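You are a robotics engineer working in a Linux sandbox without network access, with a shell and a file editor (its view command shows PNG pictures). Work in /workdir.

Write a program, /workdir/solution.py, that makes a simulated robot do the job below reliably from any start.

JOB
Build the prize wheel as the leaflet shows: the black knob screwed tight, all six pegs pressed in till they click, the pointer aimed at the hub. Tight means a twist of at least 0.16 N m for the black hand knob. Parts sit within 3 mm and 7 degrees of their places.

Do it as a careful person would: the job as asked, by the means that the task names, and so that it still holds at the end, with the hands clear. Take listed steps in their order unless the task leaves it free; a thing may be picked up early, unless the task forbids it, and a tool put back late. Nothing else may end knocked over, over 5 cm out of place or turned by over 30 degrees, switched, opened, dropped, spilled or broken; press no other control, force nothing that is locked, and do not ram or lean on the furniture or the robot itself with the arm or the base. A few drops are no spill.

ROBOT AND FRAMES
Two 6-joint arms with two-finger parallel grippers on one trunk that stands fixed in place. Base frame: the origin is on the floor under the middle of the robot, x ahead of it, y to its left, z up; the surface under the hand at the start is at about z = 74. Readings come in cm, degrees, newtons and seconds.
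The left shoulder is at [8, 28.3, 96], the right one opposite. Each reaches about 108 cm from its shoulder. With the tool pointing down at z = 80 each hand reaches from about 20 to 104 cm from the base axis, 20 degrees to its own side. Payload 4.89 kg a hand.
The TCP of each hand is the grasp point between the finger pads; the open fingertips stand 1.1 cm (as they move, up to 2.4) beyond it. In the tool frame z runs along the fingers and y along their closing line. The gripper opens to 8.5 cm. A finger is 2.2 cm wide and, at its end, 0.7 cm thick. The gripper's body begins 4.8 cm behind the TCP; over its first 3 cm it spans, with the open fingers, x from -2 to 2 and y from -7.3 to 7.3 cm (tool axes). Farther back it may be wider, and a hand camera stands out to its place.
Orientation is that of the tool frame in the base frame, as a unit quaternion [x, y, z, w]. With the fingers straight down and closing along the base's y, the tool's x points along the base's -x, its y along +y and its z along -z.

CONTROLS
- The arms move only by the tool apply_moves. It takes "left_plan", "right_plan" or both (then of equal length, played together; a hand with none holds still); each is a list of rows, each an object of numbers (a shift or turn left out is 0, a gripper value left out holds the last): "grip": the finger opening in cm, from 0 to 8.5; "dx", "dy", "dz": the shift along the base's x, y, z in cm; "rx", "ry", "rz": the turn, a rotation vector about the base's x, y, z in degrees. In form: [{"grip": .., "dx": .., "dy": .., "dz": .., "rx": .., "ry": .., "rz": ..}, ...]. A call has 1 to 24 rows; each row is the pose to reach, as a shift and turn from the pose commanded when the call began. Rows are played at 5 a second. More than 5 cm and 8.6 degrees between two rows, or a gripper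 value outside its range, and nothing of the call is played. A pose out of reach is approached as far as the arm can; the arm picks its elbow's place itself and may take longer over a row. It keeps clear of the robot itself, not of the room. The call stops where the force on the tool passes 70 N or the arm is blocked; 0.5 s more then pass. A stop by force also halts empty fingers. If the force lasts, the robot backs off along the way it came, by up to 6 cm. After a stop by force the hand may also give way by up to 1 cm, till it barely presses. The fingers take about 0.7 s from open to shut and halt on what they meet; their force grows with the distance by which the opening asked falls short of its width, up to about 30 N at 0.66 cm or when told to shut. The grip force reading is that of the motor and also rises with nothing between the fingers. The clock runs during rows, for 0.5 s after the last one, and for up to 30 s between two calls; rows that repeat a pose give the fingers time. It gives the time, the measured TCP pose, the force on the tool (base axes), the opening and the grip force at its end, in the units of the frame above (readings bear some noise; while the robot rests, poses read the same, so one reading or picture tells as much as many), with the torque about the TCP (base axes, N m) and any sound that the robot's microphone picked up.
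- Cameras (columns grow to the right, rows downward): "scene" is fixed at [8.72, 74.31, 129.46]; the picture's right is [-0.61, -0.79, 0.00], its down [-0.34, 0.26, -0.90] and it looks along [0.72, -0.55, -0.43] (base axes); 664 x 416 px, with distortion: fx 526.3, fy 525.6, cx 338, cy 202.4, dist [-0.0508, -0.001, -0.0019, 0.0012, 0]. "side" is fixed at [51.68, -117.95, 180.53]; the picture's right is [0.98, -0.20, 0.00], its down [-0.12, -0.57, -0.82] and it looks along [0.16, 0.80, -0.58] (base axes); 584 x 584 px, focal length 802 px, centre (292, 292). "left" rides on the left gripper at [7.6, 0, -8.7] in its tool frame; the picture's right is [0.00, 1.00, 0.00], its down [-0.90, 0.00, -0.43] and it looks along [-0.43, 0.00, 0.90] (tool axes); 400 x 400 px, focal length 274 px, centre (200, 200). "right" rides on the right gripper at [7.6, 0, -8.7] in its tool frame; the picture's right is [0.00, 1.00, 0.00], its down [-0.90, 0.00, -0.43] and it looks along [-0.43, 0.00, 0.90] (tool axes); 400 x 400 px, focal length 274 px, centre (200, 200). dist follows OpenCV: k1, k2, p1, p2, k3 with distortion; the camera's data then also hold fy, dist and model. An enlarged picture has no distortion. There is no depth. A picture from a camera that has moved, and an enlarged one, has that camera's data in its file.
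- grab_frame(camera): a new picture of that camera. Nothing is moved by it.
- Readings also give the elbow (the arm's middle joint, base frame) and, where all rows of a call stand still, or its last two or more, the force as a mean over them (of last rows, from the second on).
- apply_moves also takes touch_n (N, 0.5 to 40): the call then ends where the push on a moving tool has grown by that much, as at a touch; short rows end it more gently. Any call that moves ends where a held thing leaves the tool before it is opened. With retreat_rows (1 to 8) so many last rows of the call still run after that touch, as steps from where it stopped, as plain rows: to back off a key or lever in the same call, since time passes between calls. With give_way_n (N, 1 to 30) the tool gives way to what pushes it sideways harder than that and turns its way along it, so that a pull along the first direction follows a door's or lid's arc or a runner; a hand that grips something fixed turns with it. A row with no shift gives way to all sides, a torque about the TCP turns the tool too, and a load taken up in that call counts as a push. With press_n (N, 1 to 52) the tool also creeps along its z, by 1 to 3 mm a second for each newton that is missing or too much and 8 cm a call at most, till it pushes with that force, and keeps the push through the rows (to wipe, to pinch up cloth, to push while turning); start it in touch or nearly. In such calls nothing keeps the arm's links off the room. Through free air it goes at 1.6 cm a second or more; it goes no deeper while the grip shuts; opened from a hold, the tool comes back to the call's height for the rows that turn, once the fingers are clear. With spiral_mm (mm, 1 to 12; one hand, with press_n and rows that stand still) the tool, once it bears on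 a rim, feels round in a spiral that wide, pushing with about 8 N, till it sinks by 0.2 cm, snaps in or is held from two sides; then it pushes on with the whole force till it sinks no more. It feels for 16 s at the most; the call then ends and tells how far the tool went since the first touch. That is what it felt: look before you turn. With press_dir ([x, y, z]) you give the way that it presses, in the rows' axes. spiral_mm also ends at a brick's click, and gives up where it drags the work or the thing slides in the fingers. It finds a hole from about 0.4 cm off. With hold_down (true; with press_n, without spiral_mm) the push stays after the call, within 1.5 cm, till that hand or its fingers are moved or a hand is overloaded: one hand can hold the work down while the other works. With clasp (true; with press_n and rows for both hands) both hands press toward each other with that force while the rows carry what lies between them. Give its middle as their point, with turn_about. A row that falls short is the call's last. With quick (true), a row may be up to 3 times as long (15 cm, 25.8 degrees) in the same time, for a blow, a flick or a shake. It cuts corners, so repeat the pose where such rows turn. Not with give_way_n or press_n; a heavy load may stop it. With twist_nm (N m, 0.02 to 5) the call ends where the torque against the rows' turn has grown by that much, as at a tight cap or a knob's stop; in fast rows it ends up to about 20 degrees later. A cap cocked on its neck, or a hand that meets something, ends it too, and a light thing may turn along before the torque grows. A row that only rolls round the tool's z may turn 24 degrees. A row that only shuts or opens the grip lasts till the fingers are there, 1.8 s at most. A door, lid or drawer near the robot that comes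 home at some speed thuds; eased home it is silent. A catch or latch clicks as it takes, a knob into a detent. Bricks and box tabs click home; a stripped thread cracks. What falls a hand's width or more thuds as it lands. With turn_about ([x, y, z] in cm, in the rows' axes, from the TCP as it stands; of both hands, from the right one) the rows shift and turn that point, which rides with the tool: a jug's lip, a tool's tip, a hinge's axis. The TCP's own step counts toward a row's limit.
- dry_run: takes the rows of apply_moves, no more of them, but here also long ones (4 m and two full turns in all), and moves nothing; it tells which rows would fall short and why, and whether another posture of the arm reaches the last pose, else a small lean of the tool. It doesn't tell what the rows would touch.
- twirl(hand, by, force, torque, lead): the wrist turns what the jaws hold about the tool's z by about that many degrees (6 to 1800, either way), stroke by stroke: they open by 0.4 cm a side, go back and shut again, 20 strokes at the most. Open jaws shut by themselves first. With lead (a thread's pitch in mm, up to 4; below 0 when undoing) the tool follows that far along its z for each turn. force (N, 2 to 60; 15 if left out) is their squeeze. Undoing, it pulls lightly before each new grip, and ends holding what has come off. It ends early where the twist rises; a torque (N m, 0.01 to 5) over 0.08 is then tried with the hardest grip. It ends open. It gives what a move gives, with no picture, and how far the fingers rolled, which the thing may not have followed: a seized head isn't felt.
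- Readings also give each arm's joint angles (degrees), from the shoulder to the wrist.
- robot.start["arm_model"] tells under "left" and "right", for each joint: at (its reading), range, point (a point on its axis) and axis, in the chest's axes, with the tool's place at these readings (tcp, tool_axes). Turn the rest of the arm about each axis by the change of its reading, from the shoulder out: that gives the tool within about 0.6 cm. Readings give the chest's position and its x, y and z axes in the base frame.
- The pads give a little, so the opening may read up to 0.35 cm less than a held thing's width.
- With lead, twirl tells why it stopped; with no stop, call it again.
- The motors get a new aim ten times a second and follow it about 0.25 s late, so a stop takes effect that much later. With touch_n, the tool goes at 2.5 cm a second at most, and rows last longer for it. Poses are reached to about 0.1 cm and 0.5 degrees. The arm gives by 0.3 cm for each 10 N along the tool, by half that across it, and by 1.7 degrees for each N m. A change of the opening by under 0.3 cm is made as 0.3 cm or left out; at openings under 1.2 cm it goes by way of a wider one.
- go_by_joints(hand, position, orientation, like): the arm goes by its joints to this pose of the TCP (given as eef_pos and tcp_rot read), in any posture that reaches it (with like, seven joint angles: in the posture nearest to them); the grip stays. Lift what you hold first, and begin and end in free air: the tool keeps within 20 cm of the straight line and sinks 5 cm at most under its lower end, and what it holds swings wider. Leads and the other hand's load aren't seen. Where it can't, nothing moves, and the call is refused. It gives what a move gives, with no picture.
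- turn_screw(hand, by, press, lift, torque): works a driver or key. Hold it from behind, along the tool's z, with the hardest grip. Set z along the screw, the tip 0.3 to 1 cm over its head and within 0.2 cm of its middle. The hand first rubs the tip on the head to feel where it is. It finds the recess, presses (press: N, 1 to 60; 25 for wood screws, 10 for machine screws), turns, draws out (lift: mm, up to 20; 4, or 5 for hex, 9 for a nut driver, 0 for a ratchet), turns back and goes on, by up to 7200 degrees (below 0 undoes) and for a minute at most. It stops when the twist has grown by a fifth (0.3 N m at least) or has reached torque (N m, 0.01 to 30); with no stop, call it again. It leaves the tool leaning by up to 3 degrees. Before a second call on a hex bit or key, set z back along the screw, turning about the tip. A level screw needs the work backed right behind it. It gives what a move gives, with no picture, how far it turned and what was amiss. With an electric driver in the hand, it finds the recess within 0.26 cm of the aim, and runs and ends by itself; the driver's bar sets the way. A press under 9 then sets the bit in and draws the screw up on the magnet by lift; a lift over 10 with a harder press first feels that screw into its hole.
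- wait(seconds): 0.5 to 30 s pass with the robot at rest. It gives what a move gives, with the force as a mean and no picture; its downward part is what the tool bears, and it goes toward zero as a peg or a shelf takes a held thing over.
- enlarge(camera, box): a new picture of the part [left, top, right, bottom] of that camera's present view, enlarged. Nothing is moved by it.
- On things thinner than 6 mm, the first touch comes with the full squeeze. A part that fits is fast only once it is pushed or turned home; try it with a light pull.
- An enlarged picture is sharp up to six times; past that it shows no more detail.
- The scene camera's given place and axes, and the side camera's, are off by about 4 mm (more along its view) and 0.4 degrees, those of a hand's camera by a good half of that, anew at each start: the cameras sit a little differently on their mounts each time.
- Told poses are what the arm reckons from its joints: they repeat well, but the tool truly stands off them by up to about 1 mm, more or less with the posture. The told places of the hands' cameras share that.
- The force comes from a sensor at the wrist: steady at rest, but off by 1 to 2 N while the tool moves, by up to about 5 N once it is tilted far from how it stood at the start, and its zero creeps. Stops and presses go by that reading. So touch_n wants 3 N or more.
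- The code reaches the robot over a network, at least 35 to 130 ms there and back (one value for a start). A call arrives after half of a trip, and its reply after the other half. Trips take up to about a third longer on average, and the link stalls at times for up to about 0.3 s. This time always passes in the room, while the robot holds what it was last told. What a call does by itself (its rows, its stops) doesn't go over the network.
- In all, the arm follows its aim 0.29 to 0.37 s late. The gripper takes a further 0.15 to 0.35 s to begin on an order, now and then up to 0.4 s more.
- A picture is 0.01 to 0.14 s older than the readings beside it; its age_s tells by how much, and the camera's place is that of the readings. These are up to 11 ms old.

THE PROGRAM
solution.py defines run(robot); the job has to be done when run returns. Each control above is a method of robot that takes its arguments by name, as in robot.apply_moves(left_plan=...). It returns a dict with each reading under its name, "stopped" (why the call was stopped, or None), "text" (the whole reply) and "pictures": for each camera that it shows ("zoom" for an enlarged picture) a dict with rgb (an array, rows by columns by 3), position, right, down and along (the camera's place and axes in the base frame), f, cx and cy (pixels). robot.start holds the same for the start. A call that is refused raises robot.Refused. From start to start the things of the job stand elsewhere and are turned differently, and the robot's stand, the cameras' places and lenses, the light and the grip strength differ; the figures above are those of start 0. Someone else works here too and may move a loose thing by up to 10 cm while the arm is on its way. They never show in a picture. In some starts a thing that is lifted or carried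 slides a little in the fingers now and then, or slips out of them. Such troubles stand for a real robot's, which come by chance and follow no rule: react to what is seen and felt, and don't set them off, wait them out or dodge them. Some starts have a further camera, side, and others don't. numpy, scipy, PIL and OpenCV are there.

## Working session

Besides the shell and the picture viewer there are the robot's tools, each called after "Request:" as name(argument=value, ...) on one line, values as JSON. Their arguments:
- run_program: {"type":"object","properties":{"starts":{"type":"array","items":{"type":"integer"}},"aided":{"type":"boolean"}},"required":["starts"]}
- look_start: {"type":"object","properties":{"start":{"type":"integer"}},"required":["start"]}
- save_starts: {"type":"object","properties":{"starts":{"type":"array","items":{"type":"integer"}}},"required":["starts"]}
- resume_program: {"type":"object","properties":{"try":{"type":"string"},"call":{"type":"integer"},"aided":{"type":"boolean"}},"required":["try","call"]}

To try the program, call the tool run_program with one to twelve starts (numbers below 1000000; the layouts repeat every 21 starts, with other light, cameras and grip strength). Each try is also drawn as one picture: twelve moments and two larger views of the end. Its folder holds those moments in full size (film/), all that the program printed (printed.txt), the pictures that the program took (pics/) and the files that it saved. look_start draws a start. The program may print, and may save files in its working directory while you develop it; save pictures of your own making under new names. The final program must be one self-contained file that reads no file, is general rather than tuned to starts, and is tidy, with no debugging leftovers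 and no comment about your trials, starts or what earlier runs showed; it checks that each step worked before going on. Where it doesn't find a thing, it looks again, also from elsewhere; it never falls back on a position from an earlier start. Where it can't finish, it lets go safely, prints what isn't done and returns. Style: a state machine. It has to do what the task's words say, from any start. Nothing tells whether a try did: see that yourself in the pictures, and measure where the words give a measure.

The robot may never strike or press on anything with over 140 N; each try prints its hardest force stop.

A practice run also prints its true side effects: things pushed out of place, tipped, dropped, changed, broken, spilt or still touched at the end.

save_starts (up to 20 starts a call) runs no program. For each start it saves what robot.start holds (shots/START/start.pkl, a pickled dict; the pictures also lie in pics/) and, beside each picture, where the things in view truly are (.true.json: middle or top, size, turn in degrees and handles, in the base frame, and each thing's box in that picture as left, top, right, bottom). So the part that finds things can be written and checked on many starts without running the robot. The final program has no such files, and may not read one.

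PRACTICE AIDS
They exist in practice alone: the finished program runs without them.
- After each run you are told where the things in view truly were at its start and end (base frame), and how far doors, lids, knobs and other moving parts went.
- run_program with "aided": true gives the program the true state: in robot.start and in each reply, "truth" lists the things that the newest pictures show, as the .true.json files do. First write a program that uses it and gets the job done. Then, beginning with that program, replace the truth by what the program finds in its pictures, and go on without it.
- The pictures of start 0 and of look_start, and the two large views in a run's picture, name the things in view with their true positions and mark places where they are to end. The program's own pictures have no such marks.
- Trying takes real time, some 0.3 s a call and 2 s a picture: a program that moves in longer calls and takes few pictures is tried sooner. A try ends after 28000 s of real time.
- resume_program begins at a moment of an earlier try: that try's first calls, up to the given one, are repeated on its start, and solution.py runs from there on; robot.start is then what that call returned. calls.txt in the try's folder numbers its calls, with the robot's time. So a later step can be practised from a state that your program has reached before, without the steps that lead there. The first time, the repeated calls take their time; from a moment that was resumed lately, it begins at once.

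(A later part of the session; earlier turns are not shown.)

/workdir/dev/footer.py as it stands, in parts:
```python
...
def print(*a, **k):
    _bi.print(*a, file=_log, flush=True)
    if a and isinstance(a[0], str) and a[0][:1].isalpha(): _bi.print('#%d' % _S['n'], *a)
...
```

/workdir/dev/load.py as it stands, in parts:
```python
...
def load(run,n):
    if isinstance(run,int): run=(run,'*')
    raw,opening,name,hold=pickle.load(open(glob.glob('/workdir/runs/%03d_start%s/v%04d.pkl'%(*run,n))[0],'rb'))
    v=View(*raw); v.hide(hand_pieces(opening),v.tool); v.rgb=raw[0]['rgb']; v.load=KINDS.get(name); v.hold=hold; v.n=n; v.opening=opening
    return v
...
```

Request:
run_program(starts=[104,109,110,111,112,113,114,115,116,117,118,119])

```text
start 104: the program ran to its end; ended at 824 s after 390 calls; force stops 0; side effects: none; picture: runs/043_start104/film.png
truly, at the start (base frame, cm): walnut wheel base middle [84.3, 5.2, 77.6], turned -92.0 degrees; white bearing disc middle [66.3, 11.5, 74.4], turned 89.0 degrees; rainbow wheel middle [80.1, 31.4, 75.4], turned -162.0 degrees; thick brass washer middle [88.5, -21.5, 76.3], turned -90.0 degrees; square pointer post middle [88.5, -11.3, 77.3], turned -90.0 degrees; red pointer middle [88.7, -16.9, 76.6], turned 2.0 degrees; white wheel peg middle [71.2, -13.4, 76.2], turned -90.0 degrees; white wheel peg middle [75.8, -13.4, 76.2], turned -90.0 degrees; white wheel peg middle [71.2, -18.0, 76.2], turned -90.0 degrees; white wheel peg middle [75.8, -18.0, 76.2], turned -90.0 degrees; white wheel peg middle [71.2, -22.6, 76.2], turned -90.0 degrees; white wheel peg middle [75.8, -22.6, 76.2], turned -90.0 degrees; black hand knob middle [66.6, -5.5, 75.3], turned -110.0 degrees
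truly, at the end (base frame, cm): walnut wheel base middle [84.3, 5.1, 77.6], turned -92.0 degrees; white bearing disc middle [84.4, 7.0, 76.4], turned 87.0 degrees; rainbow wheel middle [84.4, 7.0, 78.2], turned -94.0 degrees; thick brass washer middle [84.4, 7.0, 79.8], turned -124.0 degrees; square pointer post middle [83.9, -4.1, 77.2], turned -2.0 degrees; red pointer middle [84.0, -3.8, 79.1], turned -92.0 degrees; white wheel peg middle [90.5, 2.9, 78.4], turned -80.0 degrees; white wheel peg middle [91.0, 10.3, 78.5], turned -78.0 degrees; white wheel peg middle [84.9, 14.4, 78.4], turned -79.0 degrees; white wheel peg middle [78.2, 11.1, 78.4], turned -95.0 degrees; white wheel peg middle [77.7, 3.8, 78.4], turned -66.0 degrees; white wheel peg middle [83.9, -0.3, 78.4], turned -82.0 degrees; black hand knob middle [84.4, 7.0, 81.5], turned -85.0 degrees; gold ball finial middle [68.5, 57.0, 75.1], turned -90.0 degrees; gold ball finial middle [68.5, 62.5, 75.1], turned -90.0 degrees; candy chalkboard middle [68.5, 71.3, 78.4], turned -90.0 degrees
the prize wheel is built: the knob bore 0.27 N m, 6 pegs were heard to click

start 109: the program ran to its end; ended at 813 s after 376 calls; force stops 0; side effects: none; picture: runs/043_start109/film.png
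truly, at the start (base frame, cm): walnut wheel base middle [82.7, 9.7, 77.6], turned -100.0 degrees; white bearing disc middle [60.6, 33.4, 74.4], turned 18.0 degrees; rainbow wheel middle [77.6, 39.0, 75.4], turned -11.0 degrees; thick brass washer middle [83.5, -21.5, 76.3], turned -90.0 degrees; square pointer post middle [83.5, -11.3, 77.3], turned -90.0 degrees; red pointer middle [83.1, -16.5, 76.6], turned 0.0 degrees; white wheel peg middle [66.2, -13.4, 76.2], turned -90.0 degrees; white wheel peg middle [70.8, -13.4, 76.2], turned -90.0 degrees; white wheel peg middle [66.2, -18.0, 76.2], turned -90.0 degrees; white wheel peg middle [70.8, -18.0, 76.2], turned -90.0 degrees; white wheel peg middle [66.2, -22.6, 76.2], turned -90.0 degrees; white wheel peg middle [70.8, -22.6, 76.2], turned -90.0 degrees; black hand knob middle [64.2, 1.5, 75.3], turned -34.0 degrees
truly, at the end (base frame, cm): walnut wheel base middle [82.7, 9.7, 77.6], turned -101.0 degrees; white bearing disc middle [83.0, 11.6, 76.4], turned 8.0 degrees; rainbow wheel middle [83.0, 11.6, 78.2], turned -100.0 degrees; thick brass washer middle [83.0, 11.6, 79.8], turned -86.0 degrees; square pointer post middle [81.0, 0.6, 77.2], turned -11.0 degrees; red pointer middle [81.0, 0.9, 79.1], turned -100.0 degrees; white wheel peg middle [76.1, 9.1, 78.4], turned -72.0 degrees; white wheel peg middle [77.4, 16.4, 78.4], turned -72.0 degrees; white wheel peg middle [84.4, 18.9, 78.5], turned -70.0 degrees; white wheel peg middle [90.0, 14.1, 78.4], turned -70.0 degrees; white wheel peg middle [88.7, 6.8, 78.4], turned -57.0 degrees; white wheel peg middle [81.7, 4.3, 78.4], turned -56.0 degrees; black hand knob middle [83.0, 11.6, 81.5], turned -31.0 degrees; gold ball finial middle [63.5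, 57.0, 75.1], turned -90.0 degrees; gold ball finial middle [63.5, 62.5, 75.1], turned -90.0 degrees; candy chalkboard middle [63.5, 71.3, 78.4], turned -90.0 degrees
the prize wheel is built: the knob bore 0.25 N m, 6 pegs were heard to click

start 110: the program ran to its end; ended at 815 s after 372 calls; force stops 0; side effects: none; picture: runs/043_start110/film.png
truly, at the start (base frame, cm): walnut wheel base middle [86.5, 4.4, 77.6], turned -98.0 degrees; white bearing disc middle [66.7, 32.5, 74.4], turned -134.0 degrees; rainbow wheel middle [87.5, 37.0, 75.4], turned -136.0 degrees; thick brass washer middle [88.5, -21.5, 76.3], turned -90.0 degrees; square pointer post middle [88.5, -11.3, 77.3], turned -90.0 degrees; red pointer middle [88.1, -16.5, 76.6], turned 0.0 degrees; white wheel peg middle [71.2, -13.4, 76.2], turned -90.0 degrees; white wheel peg middle [75.8, -13.4, 76.2], turned -90.0 degrees; white wheel peg middle [71.2, -18.0, 76.2], turned -90.0 degrees; white wheel peg middle [75.8, -18.0, 76.2], turned -90.0 degrees; white wheel peg middle [71.2, -22.6, 76.2], turned -90.0 degrees; white wheel peg middle [75.8, -22.6, 76.2], turned -90.0 degrees; black hand knob middle [68.3, 4.4, 75.3], turned 140.0 degrees
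truly, at the end (base frame, cm): walnut wheel base middle [86.4, 4.5, 77.6], turned -100.0 degrees; white bearing disc middle [86.7, 6.3, 76.4], turned -144.0 degrees; rainbow wheel middle [86.7, 6.3, 78.2], turned -100.0 degrees; thick brass washer middle [86.7, 6.3, 79.8], turned -130.0 degrees; square pointer post middle [84.8, -4.7, 77.2], turned -9.0 degrees; red pointer middle [84.9, -4.4, 79.1], turned -100.0 degrees; white wheel peg middle [88.0, 13.6, 78.4], turned -50.0 degrees; white wheel peg middle [92.4, 1.6, 78.4], turned -72.0 degrees; white wheel peg middle [79.8, 3.8, 78.4], turned -85.0 degrees; white wheel peg middle [81.1, 11.1, 78.4], turned -56.0 degrees; white wheel peg middle [93.7, 8.8, 78.4], turned -70.0 degrees; white wheel peg middle [85.4, -0.9, 78.4], turned -70.0 degrees; black hand knob middle [86.7, 6.3, 81.5], turned 148.0 degrees; gold ball finial middle [68.5, 57.0, 75.1], turned -90.0 degrees; gold ball finial middle [68.5, 62.5, 75.1], turned -90.0 degrees; candy chalkboard middle [68.5, 71.3, 78.4], turned -90.0 degrees
the prize wheel is built: the knob bore 0.25 N m, 6 pegs were heard to click

start 111: the program ran to its end; ended at 828 s after 384 calls; force stops 0; side effects: none; picture: runs/043_start111/film.png
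truly, at the start (base frame, cm): walnut wheel base middle [80.9, 7.5, 77.6], turned -70.0 degrees; white bearing disc middle [63.1, 7.8, 74.4], turned -5.0 degrees; rainbow wheel middle [75.9, 35.2, 75.4], turned -99.0 degrees; thick brass washer middle [83.7, -26.6, 76.3], turned 88.0 degrees; square pointer post middle [83.5, -16.3, 77.3], turned -90.0 degrees; red pointer middle [83.1, -21.5, 76.6], turned 0.0 degrees; white wheel peg middle [66.2, -18.4, 76.2], turned -90.0 degrees; white wheel peg middle [70.8, -18.4, 76.2], turned -90.0 degrees; white wheel peg middle [66.2, -23.0, 76.2], turned -90.0 degrees; white wheel peg middle [70.8, -23.0, 76.2], turned -90.0 degrees; white wheel peg middle [66.2, -27.6, 76.2], turned -90.0 degrees; white wheel peg middle [70.8, -27.6, 76.2], turned -90.0 degrees; black hand knob middle [64.6, -11.5, 75.3], turned 131.0 degrees; gold ball finial middle [63.5, 52.0, 75.1], turned -90.0 degrees
truly, at the end (base frame, cm): walnut wheel base middle [80.8, 7.4, 77.6], turned -70.0 degrees; white bearing disc middle [80.2, 9.2, 76.4], turned 14.0 degrees; rainbow wheel middle [80.2, 9.2, 78.2], turned -72.0 degrees; thick brass washer middle [80.2, 9.2, 79.8], turned 168.0 degrees; square pointer post middle [84.0, -1.4, 77.2], turned -160.0 degrees; red pointer middle [83.8, -1.0, 79.1], turned -70.0 degrees; white wheel peg middle [87.4, 7.7, 78.4], turned -73.0 degrees; white wheel peg middle [77.9, 16.3, 78.4], turned -71.0 degrees; white wheel peg middle [85.2, 14.7, 78.4], turned -57.0 degrees; white wheel peg middle [73.0, 10.8, 78.4], turned -56.0 degrees; white wheel peg middle [82.5, 2.2, 78.4], turned -73.0 degrees; white wheel peg middle [75.2, 3.7, 78.4], turned -73.0 degrees; black hand knob middle [80.2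, 9.2, 81.5], turned -179.0 degrees; gold ball finial middle [63.5, 52.0, 75.1], turned -90.0 degrees; orange candy cup middle [72.5, 55.0, 75.7], turned -90.0 degrees; teal candy cup middle [72.5, 63.0, 75.7], turned -90.0 degrees
the prize wheel is built: the knob bore 0.25 N m, 6 pegs were heard to click

start 112: the program ran to its end; ended at 867 s after 406 calls; force stops 0; side effects: none; picture: runs/043_start112/film.png
truly, at the start (base frame, cm): walnut wheel base middle [80.5, -1.0, 77.6], turned -96.0 degrees; white bearing disc middle [74.6, 37.6, 74.4], turned -179.0 degrees; rainbow wheel middle [91.2, 30.7, 75.4], turned -140.0 degrees; thick brass washer middle [88.5, -26.5, 76.3], turned -90.0 degrees; square pointer post middle [88.5, -16.3, 77.3], turned -90.0 degrees; red pointer middle [88.1, -21.5, 76.6], turned 0.0 degrees; white wheel peg middle [71.2, -18.4, 76.2], turned -90.0 degrees; white wheel peg middle [75.8, -18.4, 76.2], turned -90.0 degrees; white wheel peg middle [71.2, -23.0, 76.2], turned -90.0 degrees; white wheel peg middle [75.8, -23.0, 76.2], turned -90.0 degrees; white wheel peg middle [71.2, -27.6, 76.2], turned -90.0 degrees; white wheel peg middle [75.8, -27.6, 76.2], turned -90.0 degrees; black hand knob middle [65.0, -5.4, 75.3], turned -46.0 degrees
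truly, at the end (base frame, cm): walnut wheel base middle [80.2, -0.8, 77.6], turned -100.0 degrees; white bearing disc middle [80.6, 1.1, 76.4], turned 170.0 degrees; rainbow wheel middle [80.6, 1.1, 78.2], turned -100.0 degrees; thick brass washer middle [80.6, 1.1, 79.8], turned -130.0 degrees; square pointer post middle [78.6, -9.9, 77.2], turned -11.0 degrees; red pointer middle [78.7, -9.6, 79.1], turned -100.0 degrees; white wheel peg middle [87.5, 3.6, 78.4], turned -70.0 degrees; white wheel peg middle [73.6, -1.4, 78.4], turned -85.0 degrees; white wheel peg middle [86.2, -3.6, 78.5], turned -65.0 degrees; white wheel peg middle [74.9, 5.9, 78.4], turned -39.0 degrees; white wheel peg middle [79.3, -6.2, 78.4], turned -71.0 degrees; white wheel peg middle [81.9, 8.4, 78.5], turned -77.0 degrees; black hand knob middle [80.6, 1.1, 81.5], turned -47.0 degrees; gold ball finial middle [68.5, 52.0, 75.1], turned -90.0 degrees; gold ball finial middle [68.5, 57.5, 75.1], turned -90.0 degrees; candy chalkboard middle [68.5, 66.3, 78.4], turned -90.0 degrees
aim: the post slipped out of the fingers
the prize wheel is built: the knob bore 0.27 N m, 6 pegs were heard to click

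start 113: the program ran to its end; ended at 856 s after 390 calls; force stops 0; side effects: none; picture: runs/043_start113/film.png
truly, at the start (base frame, cm): walnut wheel base middle [89.5, 21.3, 77.6], turned -80.0 degrees; white bearing disc middle [71.4, 18.0, 74.4], turned 125.0 degrees; rainbow wheel middle [84.5, 49.1, 75.4], turned 56.0 degrees; thick brass washer middle [93.1, -14.3, 76.3], turned 127.0 degrees; square pointer post middle [93.5, -1.3, 77.3], turned -90.0 degrees; red pointer middle [93.5, -5.6, 76.6], turned -3.0 degrees; white wheel peg middle [76.2, -3.4, 76.2], turned -90.0 degrees; white wheel peg middle [80.8, -3.4, 76.2], turned -90.0 degrees; white wheel peg middle [76.2, -8.0, 76.2], turned -90.0 degrees; white wheel peg middle [80.8, -8.0, 76.2], turned -90.0 degrees; white wheel peg middle [76.2, -12.6, 76.2], turned -90.0 degrees; white wheel peg middle [80.8, -12.6, 76.2], turned -90.0 degrees; black hand knob middle [84.2, 2.4, 75.3], turned 13.0 degrees
truly, at the end (base frame, cm): walnut wheel base middle [89.5, 21.3, 77.6], turned -82.0 degrees; white bearing disc middle [89.3, 23.2, 76.4], turned 133.0 degrees; rainbow wheel middle [89.3, 23.2, 78.2], turned -82.0 degrees; thick brass washer middle [89.3, 23.2, 79.8], turned 151.0 degrees; square pointer post middle [90.8, 12.1, 77.2], turned -172.0 degrees; red pointer middle [90.7, 12.5, 79.1], turned -82.0 degrees; white wheel peg middle [90.3, 15.9, 78.4], turned -68.0 degrees; white wheel peg middle [95.1, 27.8, 78.4], turned -66.0 degrees; white wheel peg middle [82.4, 26.0, 78.4], turned -67.0 degrees; white wheel peg middle [83.4, 18.6, 78.4], turned -69.0 degrees; white wheel peg middle [96.1, 20.4, 78.4], turned -83.0 degrees; white wheel peg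 middle [88.2, 30.5, 78.4], turned -52.0 degrees; black hand knob middle [89.2, 23.2, 81.5], turned -15.0 degrees; gold ball finial middle [73.5, 67.0, 75.1], turned -90.0 degrees
pick: the wheel is not where it was
the prize wheel is built: the knob bore 0.26 N m, 6 pegs were heard to click

start 114: the program ran to its end; ended at 821 s after 372 calls; force stops 0; side effects: none; picture: runs/043_start114/film.png
truly, at the start (base frame, cm): walnut wheel base middle [88.2, 5.8, 77.6], turned -95.0 degrees; white bearing disc middle [70.6, 33.2, 74.4], turned 50.0 degrees; rainbow wheel middle [88.8, 34.8, 75.4], turned -151.0 degrees; thick brass washer middle [88.5, -21.5, 76.3], turned -90.0 degrees; square pointer post middle [88.5, -11.3, 77.3], turned -90.0 degrees; red pointer middle [88.1, -16.5, 76.6], turned 0.0 degrees; white wheel peg middle [71.2, -13.4, 76.2], turned -90.0 degrees; white wheel peg middle [75.8, -13.4, 76.2], turned -90.0 degrees; white wheel peg middle [71.2, -18.0, 76.2], turned -90.0 degrees; white wheel peg middle [75.8, -18.0, 76.2], turned -90.0 degrees; white wheel peg middle [71.2, -22.6, 76.2], turned -90.0 degrees; white wheel peg middle [75.8, -22.6, 76.2], turned -90.0 degrees; black hand knob middle [68.6, 1.2, 75.3], turned 158.0 degrees
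truly, at the end (base frame, cm): walnut wheel base middle [88.0, 5.9, 77.6], turned -101.0 degrees; white bearing disc middle [88.4, 7.8, 76.4], turned 39.0 degrees; rainbow wheel middle [88.4, 7.8, 78.2], turned -98.0 degrees; thick brass washer middle [88.4, 7.8, 79.8], turned -128.0 degrees; square pointer post middle [86.3, -3.2, 77.2], turned -10.0 degrees; red pointer middle [86.4, -2.9, 79.1], turned -100.0 degrees; white wheel peg middle [94.2, 3.2, 78.5], turned -61.0 degrees; white wheel peg middle [95.3, 10.5, 78.4], turned -68.0 degrees; white wheel peg middle [89.5, 15.1, 78.5], turned -69.0 degrees; white wheel peg middle [82.6, 12.4, 78.4], turned -54.0 degrees; white wheel peg middle [87.3, 0.5, 78.5], turned -69.0 degrees; white wheel peg middle [81.5, 5.0, 78.4], turned -69.0 degrees; black hand knob middle [88.4, 7.8, 81.5], turned 147.0 degrees; gold ball finial middle [68.5, 57.0, 75.1], turned -90.0 degrees; gold ball finial middle [68.5, 62.5, 75.1], turned -90.0 degrees; candy chalkboard middle [68.5, 71.3, 78.4], turned -90.0 degrees
the prize wheel is built: the knob bore 0.27 N m, 6 pegs were heard to click

start 115: the program ran to its end; ended at 771 s after 373 calls; force stops 0; side effects: none; picture: runs/043_start115/film.png
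truly, at the start (base frame, cm): walnut wheel base middle [83.4, 14.1, 77.6], turned 14.0 degrees; white bearing disc middle [68.9, 42.3, 74.4], turned -13.0 degrees; rainbow wheel middle [84.0, 38.9, 75.4], turned 81.0 degrees; thick brass washer middle [88.5, -11.5, 76.3], turned -90.0 degrees; square pointer post middle [88.5, -1.3, 77.3], turned -90.0 degrees; red pointer middle [88.2, -6.2, 76.6], turned -2.0 degrees; white wheel peg middle [71.2, -3.4, 76.2], turned -90.0 degrees; white wheel peg middle [75.8, -3.4, 76.2], turned -90.0 degrees; white wheel peg middle [71.2, -8.0, 76.2], turned -90.0 degrees; white wheel peg middle [75.8, -8.0, 76.2], turned -90.0 degrees; white wheel peg middle [71.2, -12.6, 76.2], turned -90.0 degrees; white wheel peg middle [75.8, -12.6, 76.2], turned -90.0 degrees; black hand knob middle [63.7, 5.8, 75.3], turned -144.0 degrees; gold ball finial middle [68.5, 67.0, 75.1], turned -90.0 degrees
truly, at the end (base frame, cm): walnut wheel base middle [83.4, 14.1, 77.6], turned 14.0 degrees; white bearing disc middle [81.6, 13.6, 76.4], turned -45.0 degrees; rainbow wheel middle [81.6, 13.6, 78.2], turned 12.0 degrees; thick brass washer middle [81.6, 13.6, 79.8], turned -87.0 degrees; square pointer post middle [92.5, 16.2, 77.2], turned -76.0 degrees; red pointer middle [92.1, 16.1, 79.1], turned 14.0 degrees; white wheel peg middle [74.4, 12.0, 78.4], turned -78.0 degrees; white wheel peg middle [88.8, 15.1, 78.4], turned -77.0 degrees; white wheel peg middle [79.3, 6.5, 78.4], turned -79.0 degrees; white wheel peg middle [76.6, 19.0, 78.4], turned -62.0 degrees; white wheel peg middle [83.8, 20.6, 78.4], turned -77.0 degrees; white wheel peg middle [86.6, 8.1, 78.4], turned -78.0 degrees; black hand knob middle [81.6,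 13.6, 81.5], turned -100.0 degrees; gold ball finial middle [68.5, 67.0, 75.1], turned -90.0 degrees; gold ball finial middle [68.5, 72.5, 75.1], turned -90.0 degrees
the prize wheel is built: the knob bore 0.29 N m, 6 pegs were heard to click

start 116: the program ran to its end; ended at 833 s after 384 calls; force stops 0; side effects: none; picture: runs/043_start116/film.png
truly, at the start (base frame, cm): walnut wheel base middle [90.3, 20.7, 77.6], turned -95.0 degrees; white bearing disc middle [71.7, 25.0, 74.4], turned -13.0 degrees; rainbow wheel middle [91.0, 51.9, 75.4], turned -28.0 degrees; thick brass washer middle [93.5, -11.5, 76.3], turned -90.0 degrees; square pointer post middle [93.5, -1.3, 77.3], turned -90.0 degrees; red pointer middle [93.1, -6.9, 76.6], turned 4.0 degrees; white wheel peg middle [76.2, -3.4, 76.2], turned -90.0 degrees; white wheel peg middle [80.8, -3.4, 76.2], turned -90.0 degrees; white wheel peg middle [76.2, -8.0, 76.2], turned -90.0 degrees; white wheel peg middle [80.8, -8.0, 76.2], turned -90.0 degrees; white wheel peg middle [76.2, -12.6, 76.2], turned -90.0 degrees; white wheel peg middle [80.8, -12.6, 76.2], turned -90.0 degrees; black hand knob middle [69.0, 4.4, 75.3], turned -15.0 degrees
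truly, at the end (base frame, cm): walnut wheel base middle [90.3, 20.6, 77.6], turned -95.0 degrees; white bearing disc middle [90.5, 22.5, 76.4], turned -18.0 degrees; rainbow wheel middle [90.5, 22.5, 78.2], turned -95.0 degrees; thick brass washer middle [90.5, 22.5, 79.8], turned -110.0 degrees; square pointer post middle [89.4, 11.4, 77.2], turned 175.0 degrees; red pointer middle [89.4, 11.7, 79.1], turned -95.0 degrees; white wheel peg middle [89.8, 15.1, 78.4], turned -66.0 degrees; white wheel peg middle [91.2, 29.8, 78.4], turned -80.0 degrees; white wheel peg middle [83.8, 19.4, 78.4], turned -66.0 degrees; white wheel peg middle [84.5, 26.8, 78.4], turned -64.0 degrees; white wheel peg middle [97.2, 25.6, 78.4], turned -50.0 degrees; white wheel peg middle [96.5, 18.2, 78.4], turned -52.0 degrees; black hand knob middle [90.5, 22.5, 81.5], turned 32.0 degrees; gold ball finial middle [73.5, 67.0, 75.1], turned -90.0 degrees
the prize wheel is built: the knob bore 0.26 N m, 6 pegs were heard to click

start 117: the program ran to its end; ended at 750 s after 367 calls; force stops 0; side effects: none; picture: runs/043_start117/film.png
truly, at the start (base frame, cm): walnut wheel base middle [86.3, 19.0, 77.6], turned -83.0 degrees; white bearing disc middle [69.2, 18.9, 74.4], turned -126.0 degrees; rainbow wheel middle [85.6, 51.1, 75.4], turned -43.0 degrees; thick brass washer middle [88.5, -11.5, 76.3], turned -90.0 degrees; square pointer post middle [88.5, -1.3, 77.3], turned -90.0 degrees; red pointer middle [88.0, -6.9, 76.6], turned 1.0 degrees; white wheel peg middle [71.2, -3.4, 76.2], turned -90.0 degrees; white wheel peg middle [75.8, -3.4, 76.2], turned -90.0 degrees; white wheel peg middle [71.2, -8.0, 76.2], turned -90.0 degrees;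 white wheel peg middle [75.8, -8.0, 76.2], turned -90.0 degrees; white wheel peg middle [71.2, -12.6, 76.2], turned -90.0 degrees; white wheel peg middle [75.8, -12.6, 76.2], turned -90.0 degrees; black hand knob middle [70.9, 10.3, 75.3], turned -14.0 degrees
truly, at the end (base frame, cm): walnut wheel base middle [86.3, 19.0, 77.6], turned -83.0 degrees; white bearing disc middle [86.2, 20.9, 76.4], turned -119.0 degrees; rainbow wheel middle [86.2, 20.9, 78.2], turned -83.0 degrees; thick brass washer middle [86.2, 20.9, 79.8], turned -38.0 degrees; square pointer post middle [87.4, 9.8, 77.2], turned -173.0 degrees; red pointer middle [87.4, 10.2, 79.1], turned -83.0 degrees; white wheel peg middle [92.1, 25.3, 78.4], turned -68.0 degrees; white wheel peg middle [80.2, 16.4, 78.4], turned -55.0 degrees; white wheel peg middle [93.0, 18.0, 78.4], turned -54.0 degrees; white wheel peg middle [79.3, 23.8, 78.4], turned -68.0 degrees; white wheel peg middle [85.3, 28.2, 78.4], turned -53.0 degrees; white wheel peg middle [87.0, 13.5, 78.4], turned -69.0 degrees; black hand knob middle [86.1, 20.9, 81.5], turned -14.0 degrees; gold ball finial middle [68.5, 67.0, 75.1], turned -90.0 degrees
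pick: the wheel is not where it was
the prize wheel is built: the knob bore 0.25 N m, 6 pegs were heard to click

start 118: the program ran to its end; ended at 1019 s after 454 calls; force stops 0; side effects: none; picture: runs/043_start118/film.png
truly, at the start (base frame, cm): walnut wheel base middle [87.5, 19.0, 77.6], turned -93.0 degrees; white bearing disc middle [69.1, 22.5, 74.4], turned -53.0 degrees; rainbow wheel middle [87.8, 47.2, 75.4], turned -100.0 degrees; thick brass washer middle [93.5, -16.5, 76.3], turned -90.0 degrees; square pointer post middle [93.5, -6.3, 77.3], turned -90.0 degrees; red pointer middle [93.5, -11.7, 76.6], turned -2.0 degrees; white wheel peg middle [76.2, -8.4, 76.2], turned -90.0 degrees; white wheel peg middle [80.8, -8.4, 76.2], turned -90.0 degrees; white wheel peg middle [76.2, -13.0, 76.2], turned -90.0 degrees; white wheel peg middle [80.8, -13.0, 76.2], turned -90.0 degrees; white wheel peg middle [76.2, -17.6, 76.2], turned -90.0 degrees; white wheel peg middle [80.8, -17.6, 76.2], turned -90.0 degrees; black hand knob middle [79.8, -1.2, 75.3], turned 136.0 degrees
truly, at the end (base frame, cm): walnut wheel base middle [87.6, 19.0, 77.6], turned -94.0 degrees; white bearing disc middle [87.7, 21.0, 76.4], turned -56.0 degrees; rainbow wheel middle [87.7, 20.9, 78.2], turned -94.0 degrees; thick brass washer middle [87.7, 20.9, 79.8], turned 137.0 degrees; square pointer post middle [87.0, 9.7, 77.2], turned -4.0 degrees; red pointer middle [87.0, 10.1, 79.1], turned -94.0 degrees; white wheel peg middle [93.9, 16.8, 78.4], turned -50.0 degrees; white wheel peg middle [94.3, 24.2, 78.5], turned -48.0 degrees; white wheel peg middle [87.3, 13.6, 78.5], turned -49.0 degrees; white wheel peg middle [88.2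, 28.3, 78.5], turned -49.0 degrees; white wheel peg middle [81.1, 17.6, 78.4], turned -65.0 degrees; white wheel peg middle [81.6, 25.0, 78.6], turned -64.0 degrees; black hand knob middle [87.7, 20.9, 81.5], turned 96.0 degrees; gold ball finial middle [73.5, 62.0, 75.1], turned -90.0 degrees; gold ball finial middle [73.5, 67.5, 75.1], turned -90.0 degrees
aim: the washer slipped out of the fingers
pick: the washer is not where it was
the prize wheel is built: the knob bore 0.25 N m, 6 pegs were heard to click

start 119: the program ran to its end; ended at 937 s after 411 calls; force stops 0; side effects: none; picture: runs/043_start119/film.png
truly, at the start (base frame, cm): walnut wheel base middle [85.9, 5.5, 77.6], turned 6.0 degrees; white bearing disc middle [84.3, 22.5, 74.4], turned -14.0 degrees; rainbow wheel middle [87.4, 40.6, 75.4], turned 83.0 degrees; thick brass washer middle [89.1, -22.6, 76.3], turned -36.0 degrees; square pointer post middle [88.5, -11.3, 77.3], turned -90.0 degrees; red pointer middle [88.8, -16.8, 76.6], turned 5.0 degrees; white wheel peg middle [71.2, -13.4, 76.2], turned -90.0 degrees; white wheel peg middle [75.8, -13.4, 76.2], turned -90.0 degrees; white wheel peg middle [71.2, -18.0, 76.2], turned -90.0 degrees; white wheel peg middle [75.8, -18.0, 76.2], turned -90.0 degrees; white wheel peg middle [71.2, -22.6, 76.2], turned -90.0 degrees; white wheel peg middle [75.8, -22.6, 76.2], turned -90.0 degrees; black hand knob middle [65.1, 11.1, 75.3], turned 40.0 degrees
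truly, at the end (base frame, cm): walnut wheel base middle [85.9, 5.3, 77.6], turned 2.0 degrees; white bearing disc middle [84.1, 5.3, 76.4], turned -43.0 degrees; rainbow wheel middle [84.1, 5.3, 78.2], turned 1.0 degrees; thick brass washer middle [84.1, 5.3, 79.8], turned 26.0 degrees; square pointer post middle [95.2, 5.6, 77.2], turned -88.0 degrees; red pointer middle [94.8, 5.5, 79.1], turned 2.0 degrees; white wheel peg middle [87.7, 11.7, 78.5], turned -74.0 degrees; white wheel peg middle [80.3, 11.6, 78.4], turned -152.0 degrees; white wheel peg middle [91.5, 5.4, 78.5], turned -74.0 degrees; white wheel peg middle [87.8, -1.1, 78.5], turned -74.0 degrees; white wheel peg middle [76.7, 5.2, 78.4], turned -59.0 degrees; white wheel peg middle [80.5, -1.2, 78.4], turned -75.0 degrees; black hand knob middle [84.0, 5.3, 81.5], turned 69.0 degrees; gold ball finial middle [68.5, 57.0, 75.1], turned -90.0 degrees; gold ball finial middle [68.5, 62.5, 75.1], turned -90.0 degrees; candy chalkboard middle [68.5, 71.3, 78.4], turned -90.0 degrees
aim: the peg slipped out of the fingers
the prize wheel is built: the knob bore 0.27 N m, 6 pegs were heard to click
```

```bash
cd /workdir && cp solution.py dev/final_043.py && cp -r src dev/src_v043 && tail -60 runs/043_start118/calls.txt | awk '{printf "%s:%s:%s  ", $1,$2,$4} END {print ""}'; ls runs/043_start118/pics | grep png | sort -n | tail -32 | tr '\n' ' '; python3 - <<'E'
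import json,glob
for f in sorted(glob.glob('/workdir/runs/043_start118/pics/*.json'),key=lambda f:int(f.split('/')[-1].split('_')[0]))[-30:]:
    d=json.load(open(f)); print(f.split('/')[-1],{k:d[k] for k in d if k in('position','time_s')})
E
sed -n '/^== insert peg/,/^== check/p' runs/042_start97/log.txt | cut -c1-190 | head -70
```

```text
395:898.6:apply_moves  396:898.8:enlarge  397:901.6:apply_moves  398:901.7:enlarge  399:903.2:apply_moves  400:905.7:apply_moves  401:907.1:apply_moves  402:909.3:apply_moves  403:914.2:apply_moves  404:915.6:apply_moves  405:915.8:enlarge  406:918.0:apply_moves  407:921.1:apply_moves  408:922.5:apply_moves  409:924.6:apply_moves  410:928.0:apply_moves  411:928.1:grab_frame  412:931.6:apply_moves  413:931.8:enlarge  414:933.2:apply_moves  415:933.3:enlarge  416:938.6:apply_moves  417:939.9:apply_moves  418:944.5:apply_moves  419:944.6:grab_frame  420:949.8:apply_moves  421:954.7:apply_moves  422:956.3:apply_moves  423:956.5:enlarge  424:958.0:apply_moves  425:959.6:apply_moves  426:961.0:apply_moves  427:962.5:apply_moves  428:967.2:apply_moves  429:969.0:apply_moves  430:970.5:apply_moves  431:971.9:apply_moves  432:976.8:apply_moves  433:978.4:apply_moves  434:983.1:apply_moves  435:983.3:enlarge  436:984.7:apply_moves  437:984.9:enlarge  438:985.4:grab_frame  439:988.4:apply_moves  440:988.5:enlarge  441:990.0:apply_moves  442:991.6:apply_moves  443:993.3:apply_moves  444:994.7:apply_moves  445:999.5:apply_moves  446:1001.0:apply_moves  447:1001.1:enlarge  448:1003.0:apply_moves  449:1005.9:apply_moves  450:1007.8:apply_moves  451:1009.2:apply_moves  452:1013.7:apply_moves  453:1013.8:grab_frame  454:1018.7:apply_moves  
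372_zoom.png 379_left.png 381_zoom.png 383_zoom.png 385_zoom.png 392_zoom.png 400_left.png 402_zoom.png 404_zoom.png 406_zoom.png 413_zoom.png 421_left.png 423_zoom.png 425_zoom.png 427_zoom.png 434_zoom.png 442_left.png 446_zoom.png 448_zoom.png 450_zoom.png 457_zoom.png 463_right.png 465_zoom.png 468_zoom.png 472_left.png 476_zoom.png 489_zoom.png 491_zoom.png 492_left.png 494_zoom.png 501_zoom.png 507_left.png 381_zoom.json {'position': [70.83, -11.25, 96.95]}
383_zoom.json {'position': [74.16, -5.03, 96.93]}
385_zoom.json {'position': [74.64, -6.86, 90.0]}
392_zoom.json {'position': [79.18, 29.04, 92.44]}
400_left.json {'position': [79.97, 19.45, 104.65]}
402_zoom.json {'position': [66.56, -15.13, 96.94]}
404_zoom.json {'position': [70.25, -9.2, 96.96]}
406_zoom.json {'position': [68.72, -13.17, 90.03]}
413_zoom.json {'position': [72.05, 18.55, 92.5]}
421_left.json {'position': [79.99, 19.42, 104.68]}
423_zoom.json {'position': [69.5, -14.58, 96.09]}
425_zoom.json {'position': [72.98, -8.49, 96.11]}
427_zoom.json {'position': [72.09, -12.53, 88.71]}
434_zoom.json {'position': [70.44, 25.68, 91.26]}
442_left.json {'position': [80.03, 19.26, 104.63]}
446_zoom.json {'position': [83.6, -12.48, 97.53]}
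448_zoom.json {'position': [81.9, -5.74, 97.58]}
450_zoom.json {'position': [82.33, -6.22, 88.9]}
457_zoom.json {'position': [86.07, -4.59, 91.12]}
463_right.json {'position': [72.13, 9.9, 100.07]}
465_zoom.json {'position': [83.95, -16.79, 96.97]}
468_zoom.json {'position': [82.6, -9.93, 96.99]}
472_left.json {'position': [56.96, 7.73, 105.69]}
476_zoom.json {'position': [85.12, -12.19, 88.63]}
489_zoom.json {'position': [74.14, -2.94, 96.65]}
491_zoom.json {'position': [68.69, 1.36, 96.67]}
492_left.json {'position': [68.69, 1.33, 96.66]}
494_zoom.json {'position': [68.64, 4.23, 88.07]}
501_zoom.json {'position': [87.47, 16.9, 96.8]}
507_left.json {'position': [80.11, 19.51, 104.69]}
== insert peg  cpu 19
   #208 t492 l  [94.01 17.65 8.61 y-12.1 l3.1] F[-0.1 -0.5  1.1] T[0.08, -0.01, 0.02] o1.28  
   #209 t495 l {'touch_n': 5} [94.07 17.67 7.12 y-12.1 l3.2] F[ 0.1 -0.8  2.5] T[0.09, -0.02, 0.02] o1.28 STOP stopped in row 9 (left hand): touch 
      gap 0.45
== click peg  cpu 19
   #210 t498 l {'press_n': 12} [94.07 17.68 6.40 y-12.4 l3.4] F[-0.9  0.9  6.9] T[0.1, 0.02, 0.02] o1.28  ['heard: snap']
   #211 t500 l  [94.07 17.68 6.36 y-12.4 l3.3] F[-0.2 -0.5  1. ] T[0.07, -0.02, 0.02] o1.87  
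   #212 t501 l  [94.05 17.71 8.59 y-11.9 l3.3] F[ 0.  -0.3  0.1] T[0.04, -0.01, 0.01] o1.87  
== check peg  cpu 19
== insert peg  cpu 23
   #228 t528 l  [93.62 24.98 8.43 y4.2 l-0.5] F[-0.4 -0.2  0.9] T[0.01, -0.06, 0.03] o1.28  
   #229 t530 l {'touch_n': 5} [93.62 25.01 6.95 y4.2 l-0.4] F[-0.3  0.6  1.7] T[-0.04, -0.05, 0.0] o1.28 STOP stopped in row 9 (left hand): touch 
      gap 0.37
== click peg  cpu 23
   #230 t534 l {'press_n': 12} [93.70 24.94 6.32 y4.0 l-0.4] F[-1.4  0.2  7.6] T[0.02, -0.07, 0.0] o1.28  ['heard: snap']
   #231 t536 l  [93.70 24.91 6.26 y4.0 l-0.4] F[-0.3  0.3  1.2] T[-0.04, -0.05, 0.02] o1.87  
   #232 t537 l  [93.62 24.96 8.42 y4.0 l-0.4] F[-0.5  0.   0.2] T[-0.02, -0.07, 0.01] o1.87  
== check peg  cpu 23
== insert peg  cpu 26
   #248 t565 l  [87.94 13.50 8.46 y3.4 l0.3] F[-0.4 -0.3  0.8] T[0.03, -0.06, 0.02] o1.28  
   #249 t567 l {'touch_n': 5} [87.99 13.54 7.00 y3.4 l0.3] F[-0.7  0.   1.7] T[0.02, -0.08, 0.03] o1.28 STOP stopped in row 9 (left hand): touch 
      gap 0.42
== click peg  cpu 26
   #250 t570 l {'press_n': 12} [88.03 13.56 6.29 y3.3 l0.9] F[0.4 0.7 9.5] T[0.05, -0.1, -0.01] o1.28  ['heard: snap']
   #251 t572 l  [88.04 13.56 6.25 y3.4 l0.8] F[-0.3 -0.6  1. ] T[0.07, -0.03, 0.0] o1.87  
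   #252 t574 l  [88.02 13.55 8.28 y3.4 l0.5] F[-0.5 -0.2  0. ] T[0.03, -0.08, 0.01] o1.87  
== check peg  cpu 26
== insert peg  cpu 30
   #268 t603 l  [86.83 28.25 8.48 y3.2 l5.7] F[-0.5 -0.1  0.4] T[0.0, -0.07, 0.02] o1.28  
   #269 t605 l {'touch_n': 5} [86.85 28.28 7.37 y3.2 l5.7] F[-0.2 -0.7  2.4] T[0.11, -0.01, 0.02] o1.28 STOP stopped in row 8 (left hand): touch 
      gap 0.70
   #270 t607 l {'press_n': 6} [86.90 28.26 7.34 y3.2 l5.9] F[-0.6 -0.4  6.5] T[0.08, -0.04, 0.02] o1.28  
      gap 0.67
   #271 t613 l {'press_n': 10, 'spiral_mm': 4} [86.94 28.22 6.83 y3.2 l5.9] F[-0.7 -0.3  2.2] T[0.06, -0.04, 0.02] o1.28 STOP stopped in row 5 (left hand): it sank and bears again, or is hel
      gap 0.16
== click peg  cpu 30
   #272 t616 l {'press_n': 12} [87.09 28.22 6.33 y3.1 l6.2] F[ 0.2  1.1 10. ] T[0.04, -0.09, 0.01] o1.28  ['heard: snap']
   #273 t618 l  [87.07 28.21 6.30 y3.1 l6.2] F[-0.9 -0.6  1.3] T[0.06, -0.09, 0.02] o1.87  
   #274 t619 l  [87.05 28.22 8.24 y3.1 l6.1] F[-0.2 -0.1  0. ] T[0.01, -0.04, 0.01] o1.87  
== check peg  cpu 30
== insert peg  cpu 33
   #290 t645 l  [80.93 16.96 8.60 y-13.3 l6.2] F[-0.5 -0.6  0.6] T[0.08, -0.07, 0.02] o1.28  
   #291 t647 l {'touch_n': 5} [81.05 16.97 7.17 y-13.3 l6.2] F[ 0.1 -0.4  2.3] T[0.05, -0.06, 0.03] o1.28 STOP stopped in row 9 (left hand): touch 
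      gap 0.47
== click peg  cpu 33
   #292 t651 l {'press_n': 12} [81.08 16.92 6.42 y-13.2 l6.8] F[-1.5 -1.2 11.1] T[0.13, -0.02, 0.02] o1.28  ['heard: snap']
   #293 t653 l  [81.07 16.94 6.46 y-13.1 l6.6] F[-0.9 -0.7  0.9] T[0.1, -0.11, 0.03] o1.87  
   #294 t654 l  [81.02 17.01 8.46 y-13.1 l6.6] F[-0.8 -0.9 -0.1] T[0.14, -0.13, 0.02] o1.87  
== check peg  cpu 33
== insert peg  cpu 35
   #310 t682 l  [80.40 24.25 8.57 y2.5 l14.7] F[-0.9 -1.3  0.7] T[0.18, -0.12, 0.06] o1.28  
   #311 t684 l {'touch_n': 5} [80.42 24.22 7.14 y2.5 l14.7] F[ 0.1 -1.3  1.2] T[0.13, -0.03, 0.04] o1.28 STOP stopped in row 9 (left hand): touch 
      gap 0.41
== click peg  cpu 35
   #312 t687 l {'press_n': 12} [80.45 24.22 6.45 y2.4 l15.3] F[-2.1  0.4 10.8] T[0.21, -0.06, 0.07] o1.28  ['heard: snap']
   #313 t689 l  [80.43 24.21 6.38 y2.4 l15.3] F[-0.2 -1.2  0.6] T[0.17, -0.01, 0.05] o1.87  
   #314 t690 l  [80.44 24.21 8.44 y2.4 l14.6] F[-0.6 -1.5 -0.1] T[0.2, -0.09, 0.06] o1.87  
== check peg  cpu 35
```

```bash
cd /workdir; md5sum solution.py dev/final_043.py; wc -l solution.py; ls runs | tail -20; ls runs/043_start118; ls runs/043_start118/pics | tail -10
```

```text
4e677f4efdd7a0f97e9d2c546c1bc9a0  solution.py
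4e677f4efdd7a0f97e9d2c546c1bc9a0  dev/final_043.py
1870 solution.py
041_start98
041_start99
042_start101
042_start107
042_start108
042_start20
042_start97
042_start98
043_start104
043_start109
043_start110
043_start111
043_start112
043_start113
043_start114
043_start115
043_start116
043_start117
043_start118
043_start119
calls.txt
film
film.png
pics
printed.txt
solution.py
491_zoom.json
491_zoom.png
492_left.json
492_left.png
494_zoom.json
494_zoom.png
501_zoom.json
501_zoom.png
507_left.json
507_left.png
```

```bash
cd /workdir; cat > /tmp/m.py <<'E'
import glob,os
from PIL import Image, ImageDraw
starts=[104]+list(range(109,120))
W=400
im=Image.new('RGB',(W*4,W*3))
for i,s in enumerate(starts):
    fs=sorted(glob.glob(f'runs/043_start{s}/pics/*_left.png')+glob.glob(f'runs/043_start{s}/pics/*_right.png'),key=lambda p:int(os.path.basename(p).split('_')[0]))
    p=Image.open(fs[-1]).convert('RGB').resize((W,W))
    ImageDraw.Draw(p).text((5,5),f'{s} {os.path.basename(fs[-1])}',fill=(255,0,255))
    im.paste(p,((i%4)*W,(i//4)*W))
im.save('dev/a.png')
E
python /tmp/m.py; tail -30 runs/043_start118/printed.txt; ls runs/043_start118/film
```

```text
aim: the washer slipped out of the fingers
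pick: the washer is not where it was
the prize wheel is built: the knob bore 0.25 N m, 6 pegs were heard to click
00_0s.png
01_50s.png
02_85s.png
03_111s.png
04_159s.png
05_234s.png
06_325s.png
07_466s.png
08_645s.png
09_756s.png
10_886s.png
11_1019s.png
```

View /workdir/dev/a.png

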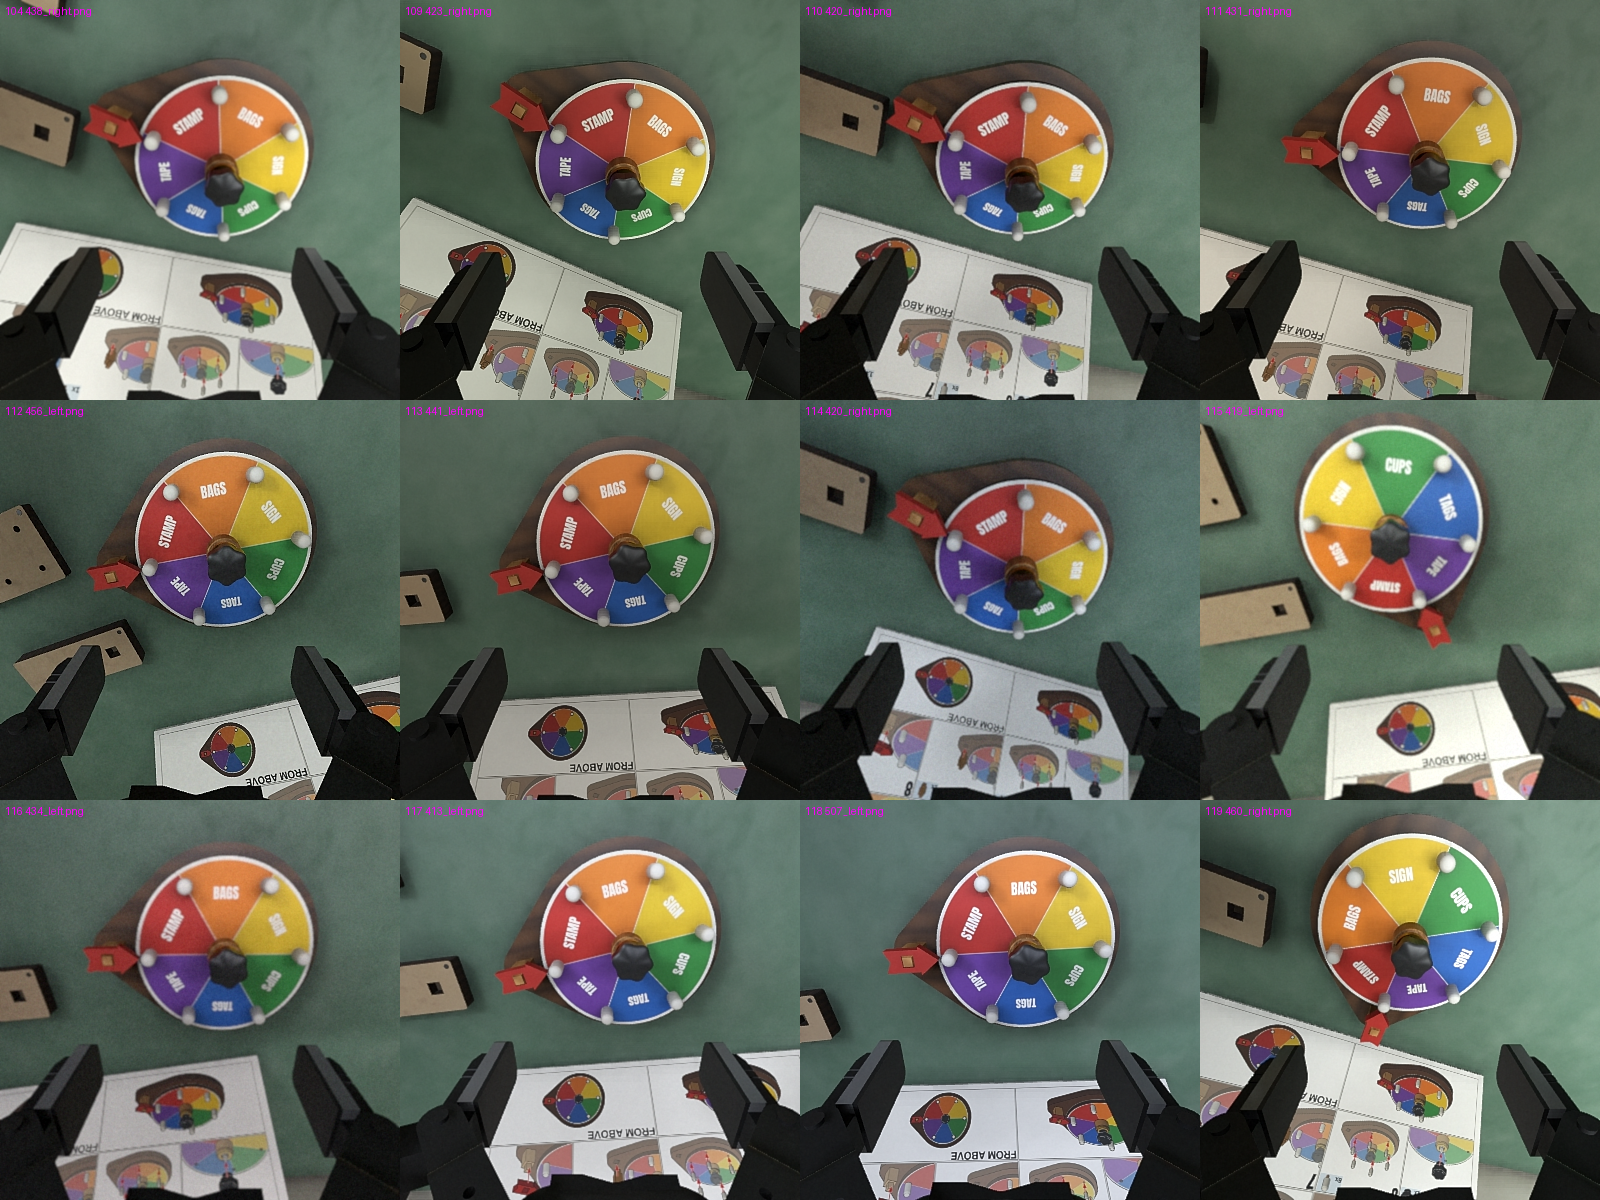

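```bash
cd /workdir; sed -n 395,460p runs/043_start118/calls.txt | cut -c1-260; grep -n "def press_peg\|def seat\|def press\|click" solution.py
```

```text
395 898.6 s apply_moves
396 898.8 s enlarge
397 901.6 s apply_moves
398 901.7 s enlarge
399 903.2 s apply_moves
400 905.7 s apply_moves
401 907.1 s apply_moves
402 909.3 s apply_moves
403 914.2 s apply_moves
404 915.6 s apply_moves
405 915.8 s enlarge
406 918.0 s apply_moves
407 921.1 s apply_moves
408 922.5 s apply_moves
409 924.6 s apply_moves
410 928.0 s apply_moves
411 928.1 s grab_frame
412 931.6 s apply_moves
413 931.8 s enlarge
414 933.2 s apply_moves
415 933.3 s enlarge
416 938.6 s apply_moves
417 939.9 s apply_moves
418 944.5 s apply_moves
419 944.6 s grab_frame
420 949.8 s apply_moves
421 954.7 s apply_moves
422 956.3 s apply_moves
423 956.5 s enlarge
424 958.0 s apply_moves
425 959.6 s apply_moves
426 961.0 s apply_moves
427 962.5 s apply_moves
428 967.2 s apply_moves
429 969.0 s apply_moves
430 970.5 s apply_moves
431 971.9 s apply_moves
432 976.8 s apply_moves
433 978.4 s apply_moves
434 983.1 s apply_moves
435 983.3 s enlarge
436 984.7 s apply_moves
437 984.9 s enlarge
438 985.4 s grab_frame
439 988.4 s apply_moves
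440 988.5 s enlarge
441 990.0 s apply_moves
442 991.6 s apply_moves
443 993.3 s apply_moves
444 994.7 s apply_moves
445 999.5 s apply_moves
446 1001.0 s apply_moves
447 1001.1 s enlarge
448 1003.0 s apply_moves
449 1005.9 s apply_moves
450 1007.8 s apply_moves
451 1009.2 s apply_moves
452 1013.7 s apply_moves
453 1013.8 s grab_frame
454 1018.7 s apply_moves
881:    def press(self, force, rows=5, **options):
1178:    def seat(self, step):
1383:        self.clicks = 0                 # fitted pegs that were heard to click
1400:            print(f'the prize wheel is built: the knob bore {self.twist:.2f} N m, {self.clicks} pegs were heard to click')
1788:    def click(self):
1797:    def press(self):
1812:        raise Setback('the peg has not clicked')
1823:        self.clicks += step.kind is PEG and self.arm.snapped
```

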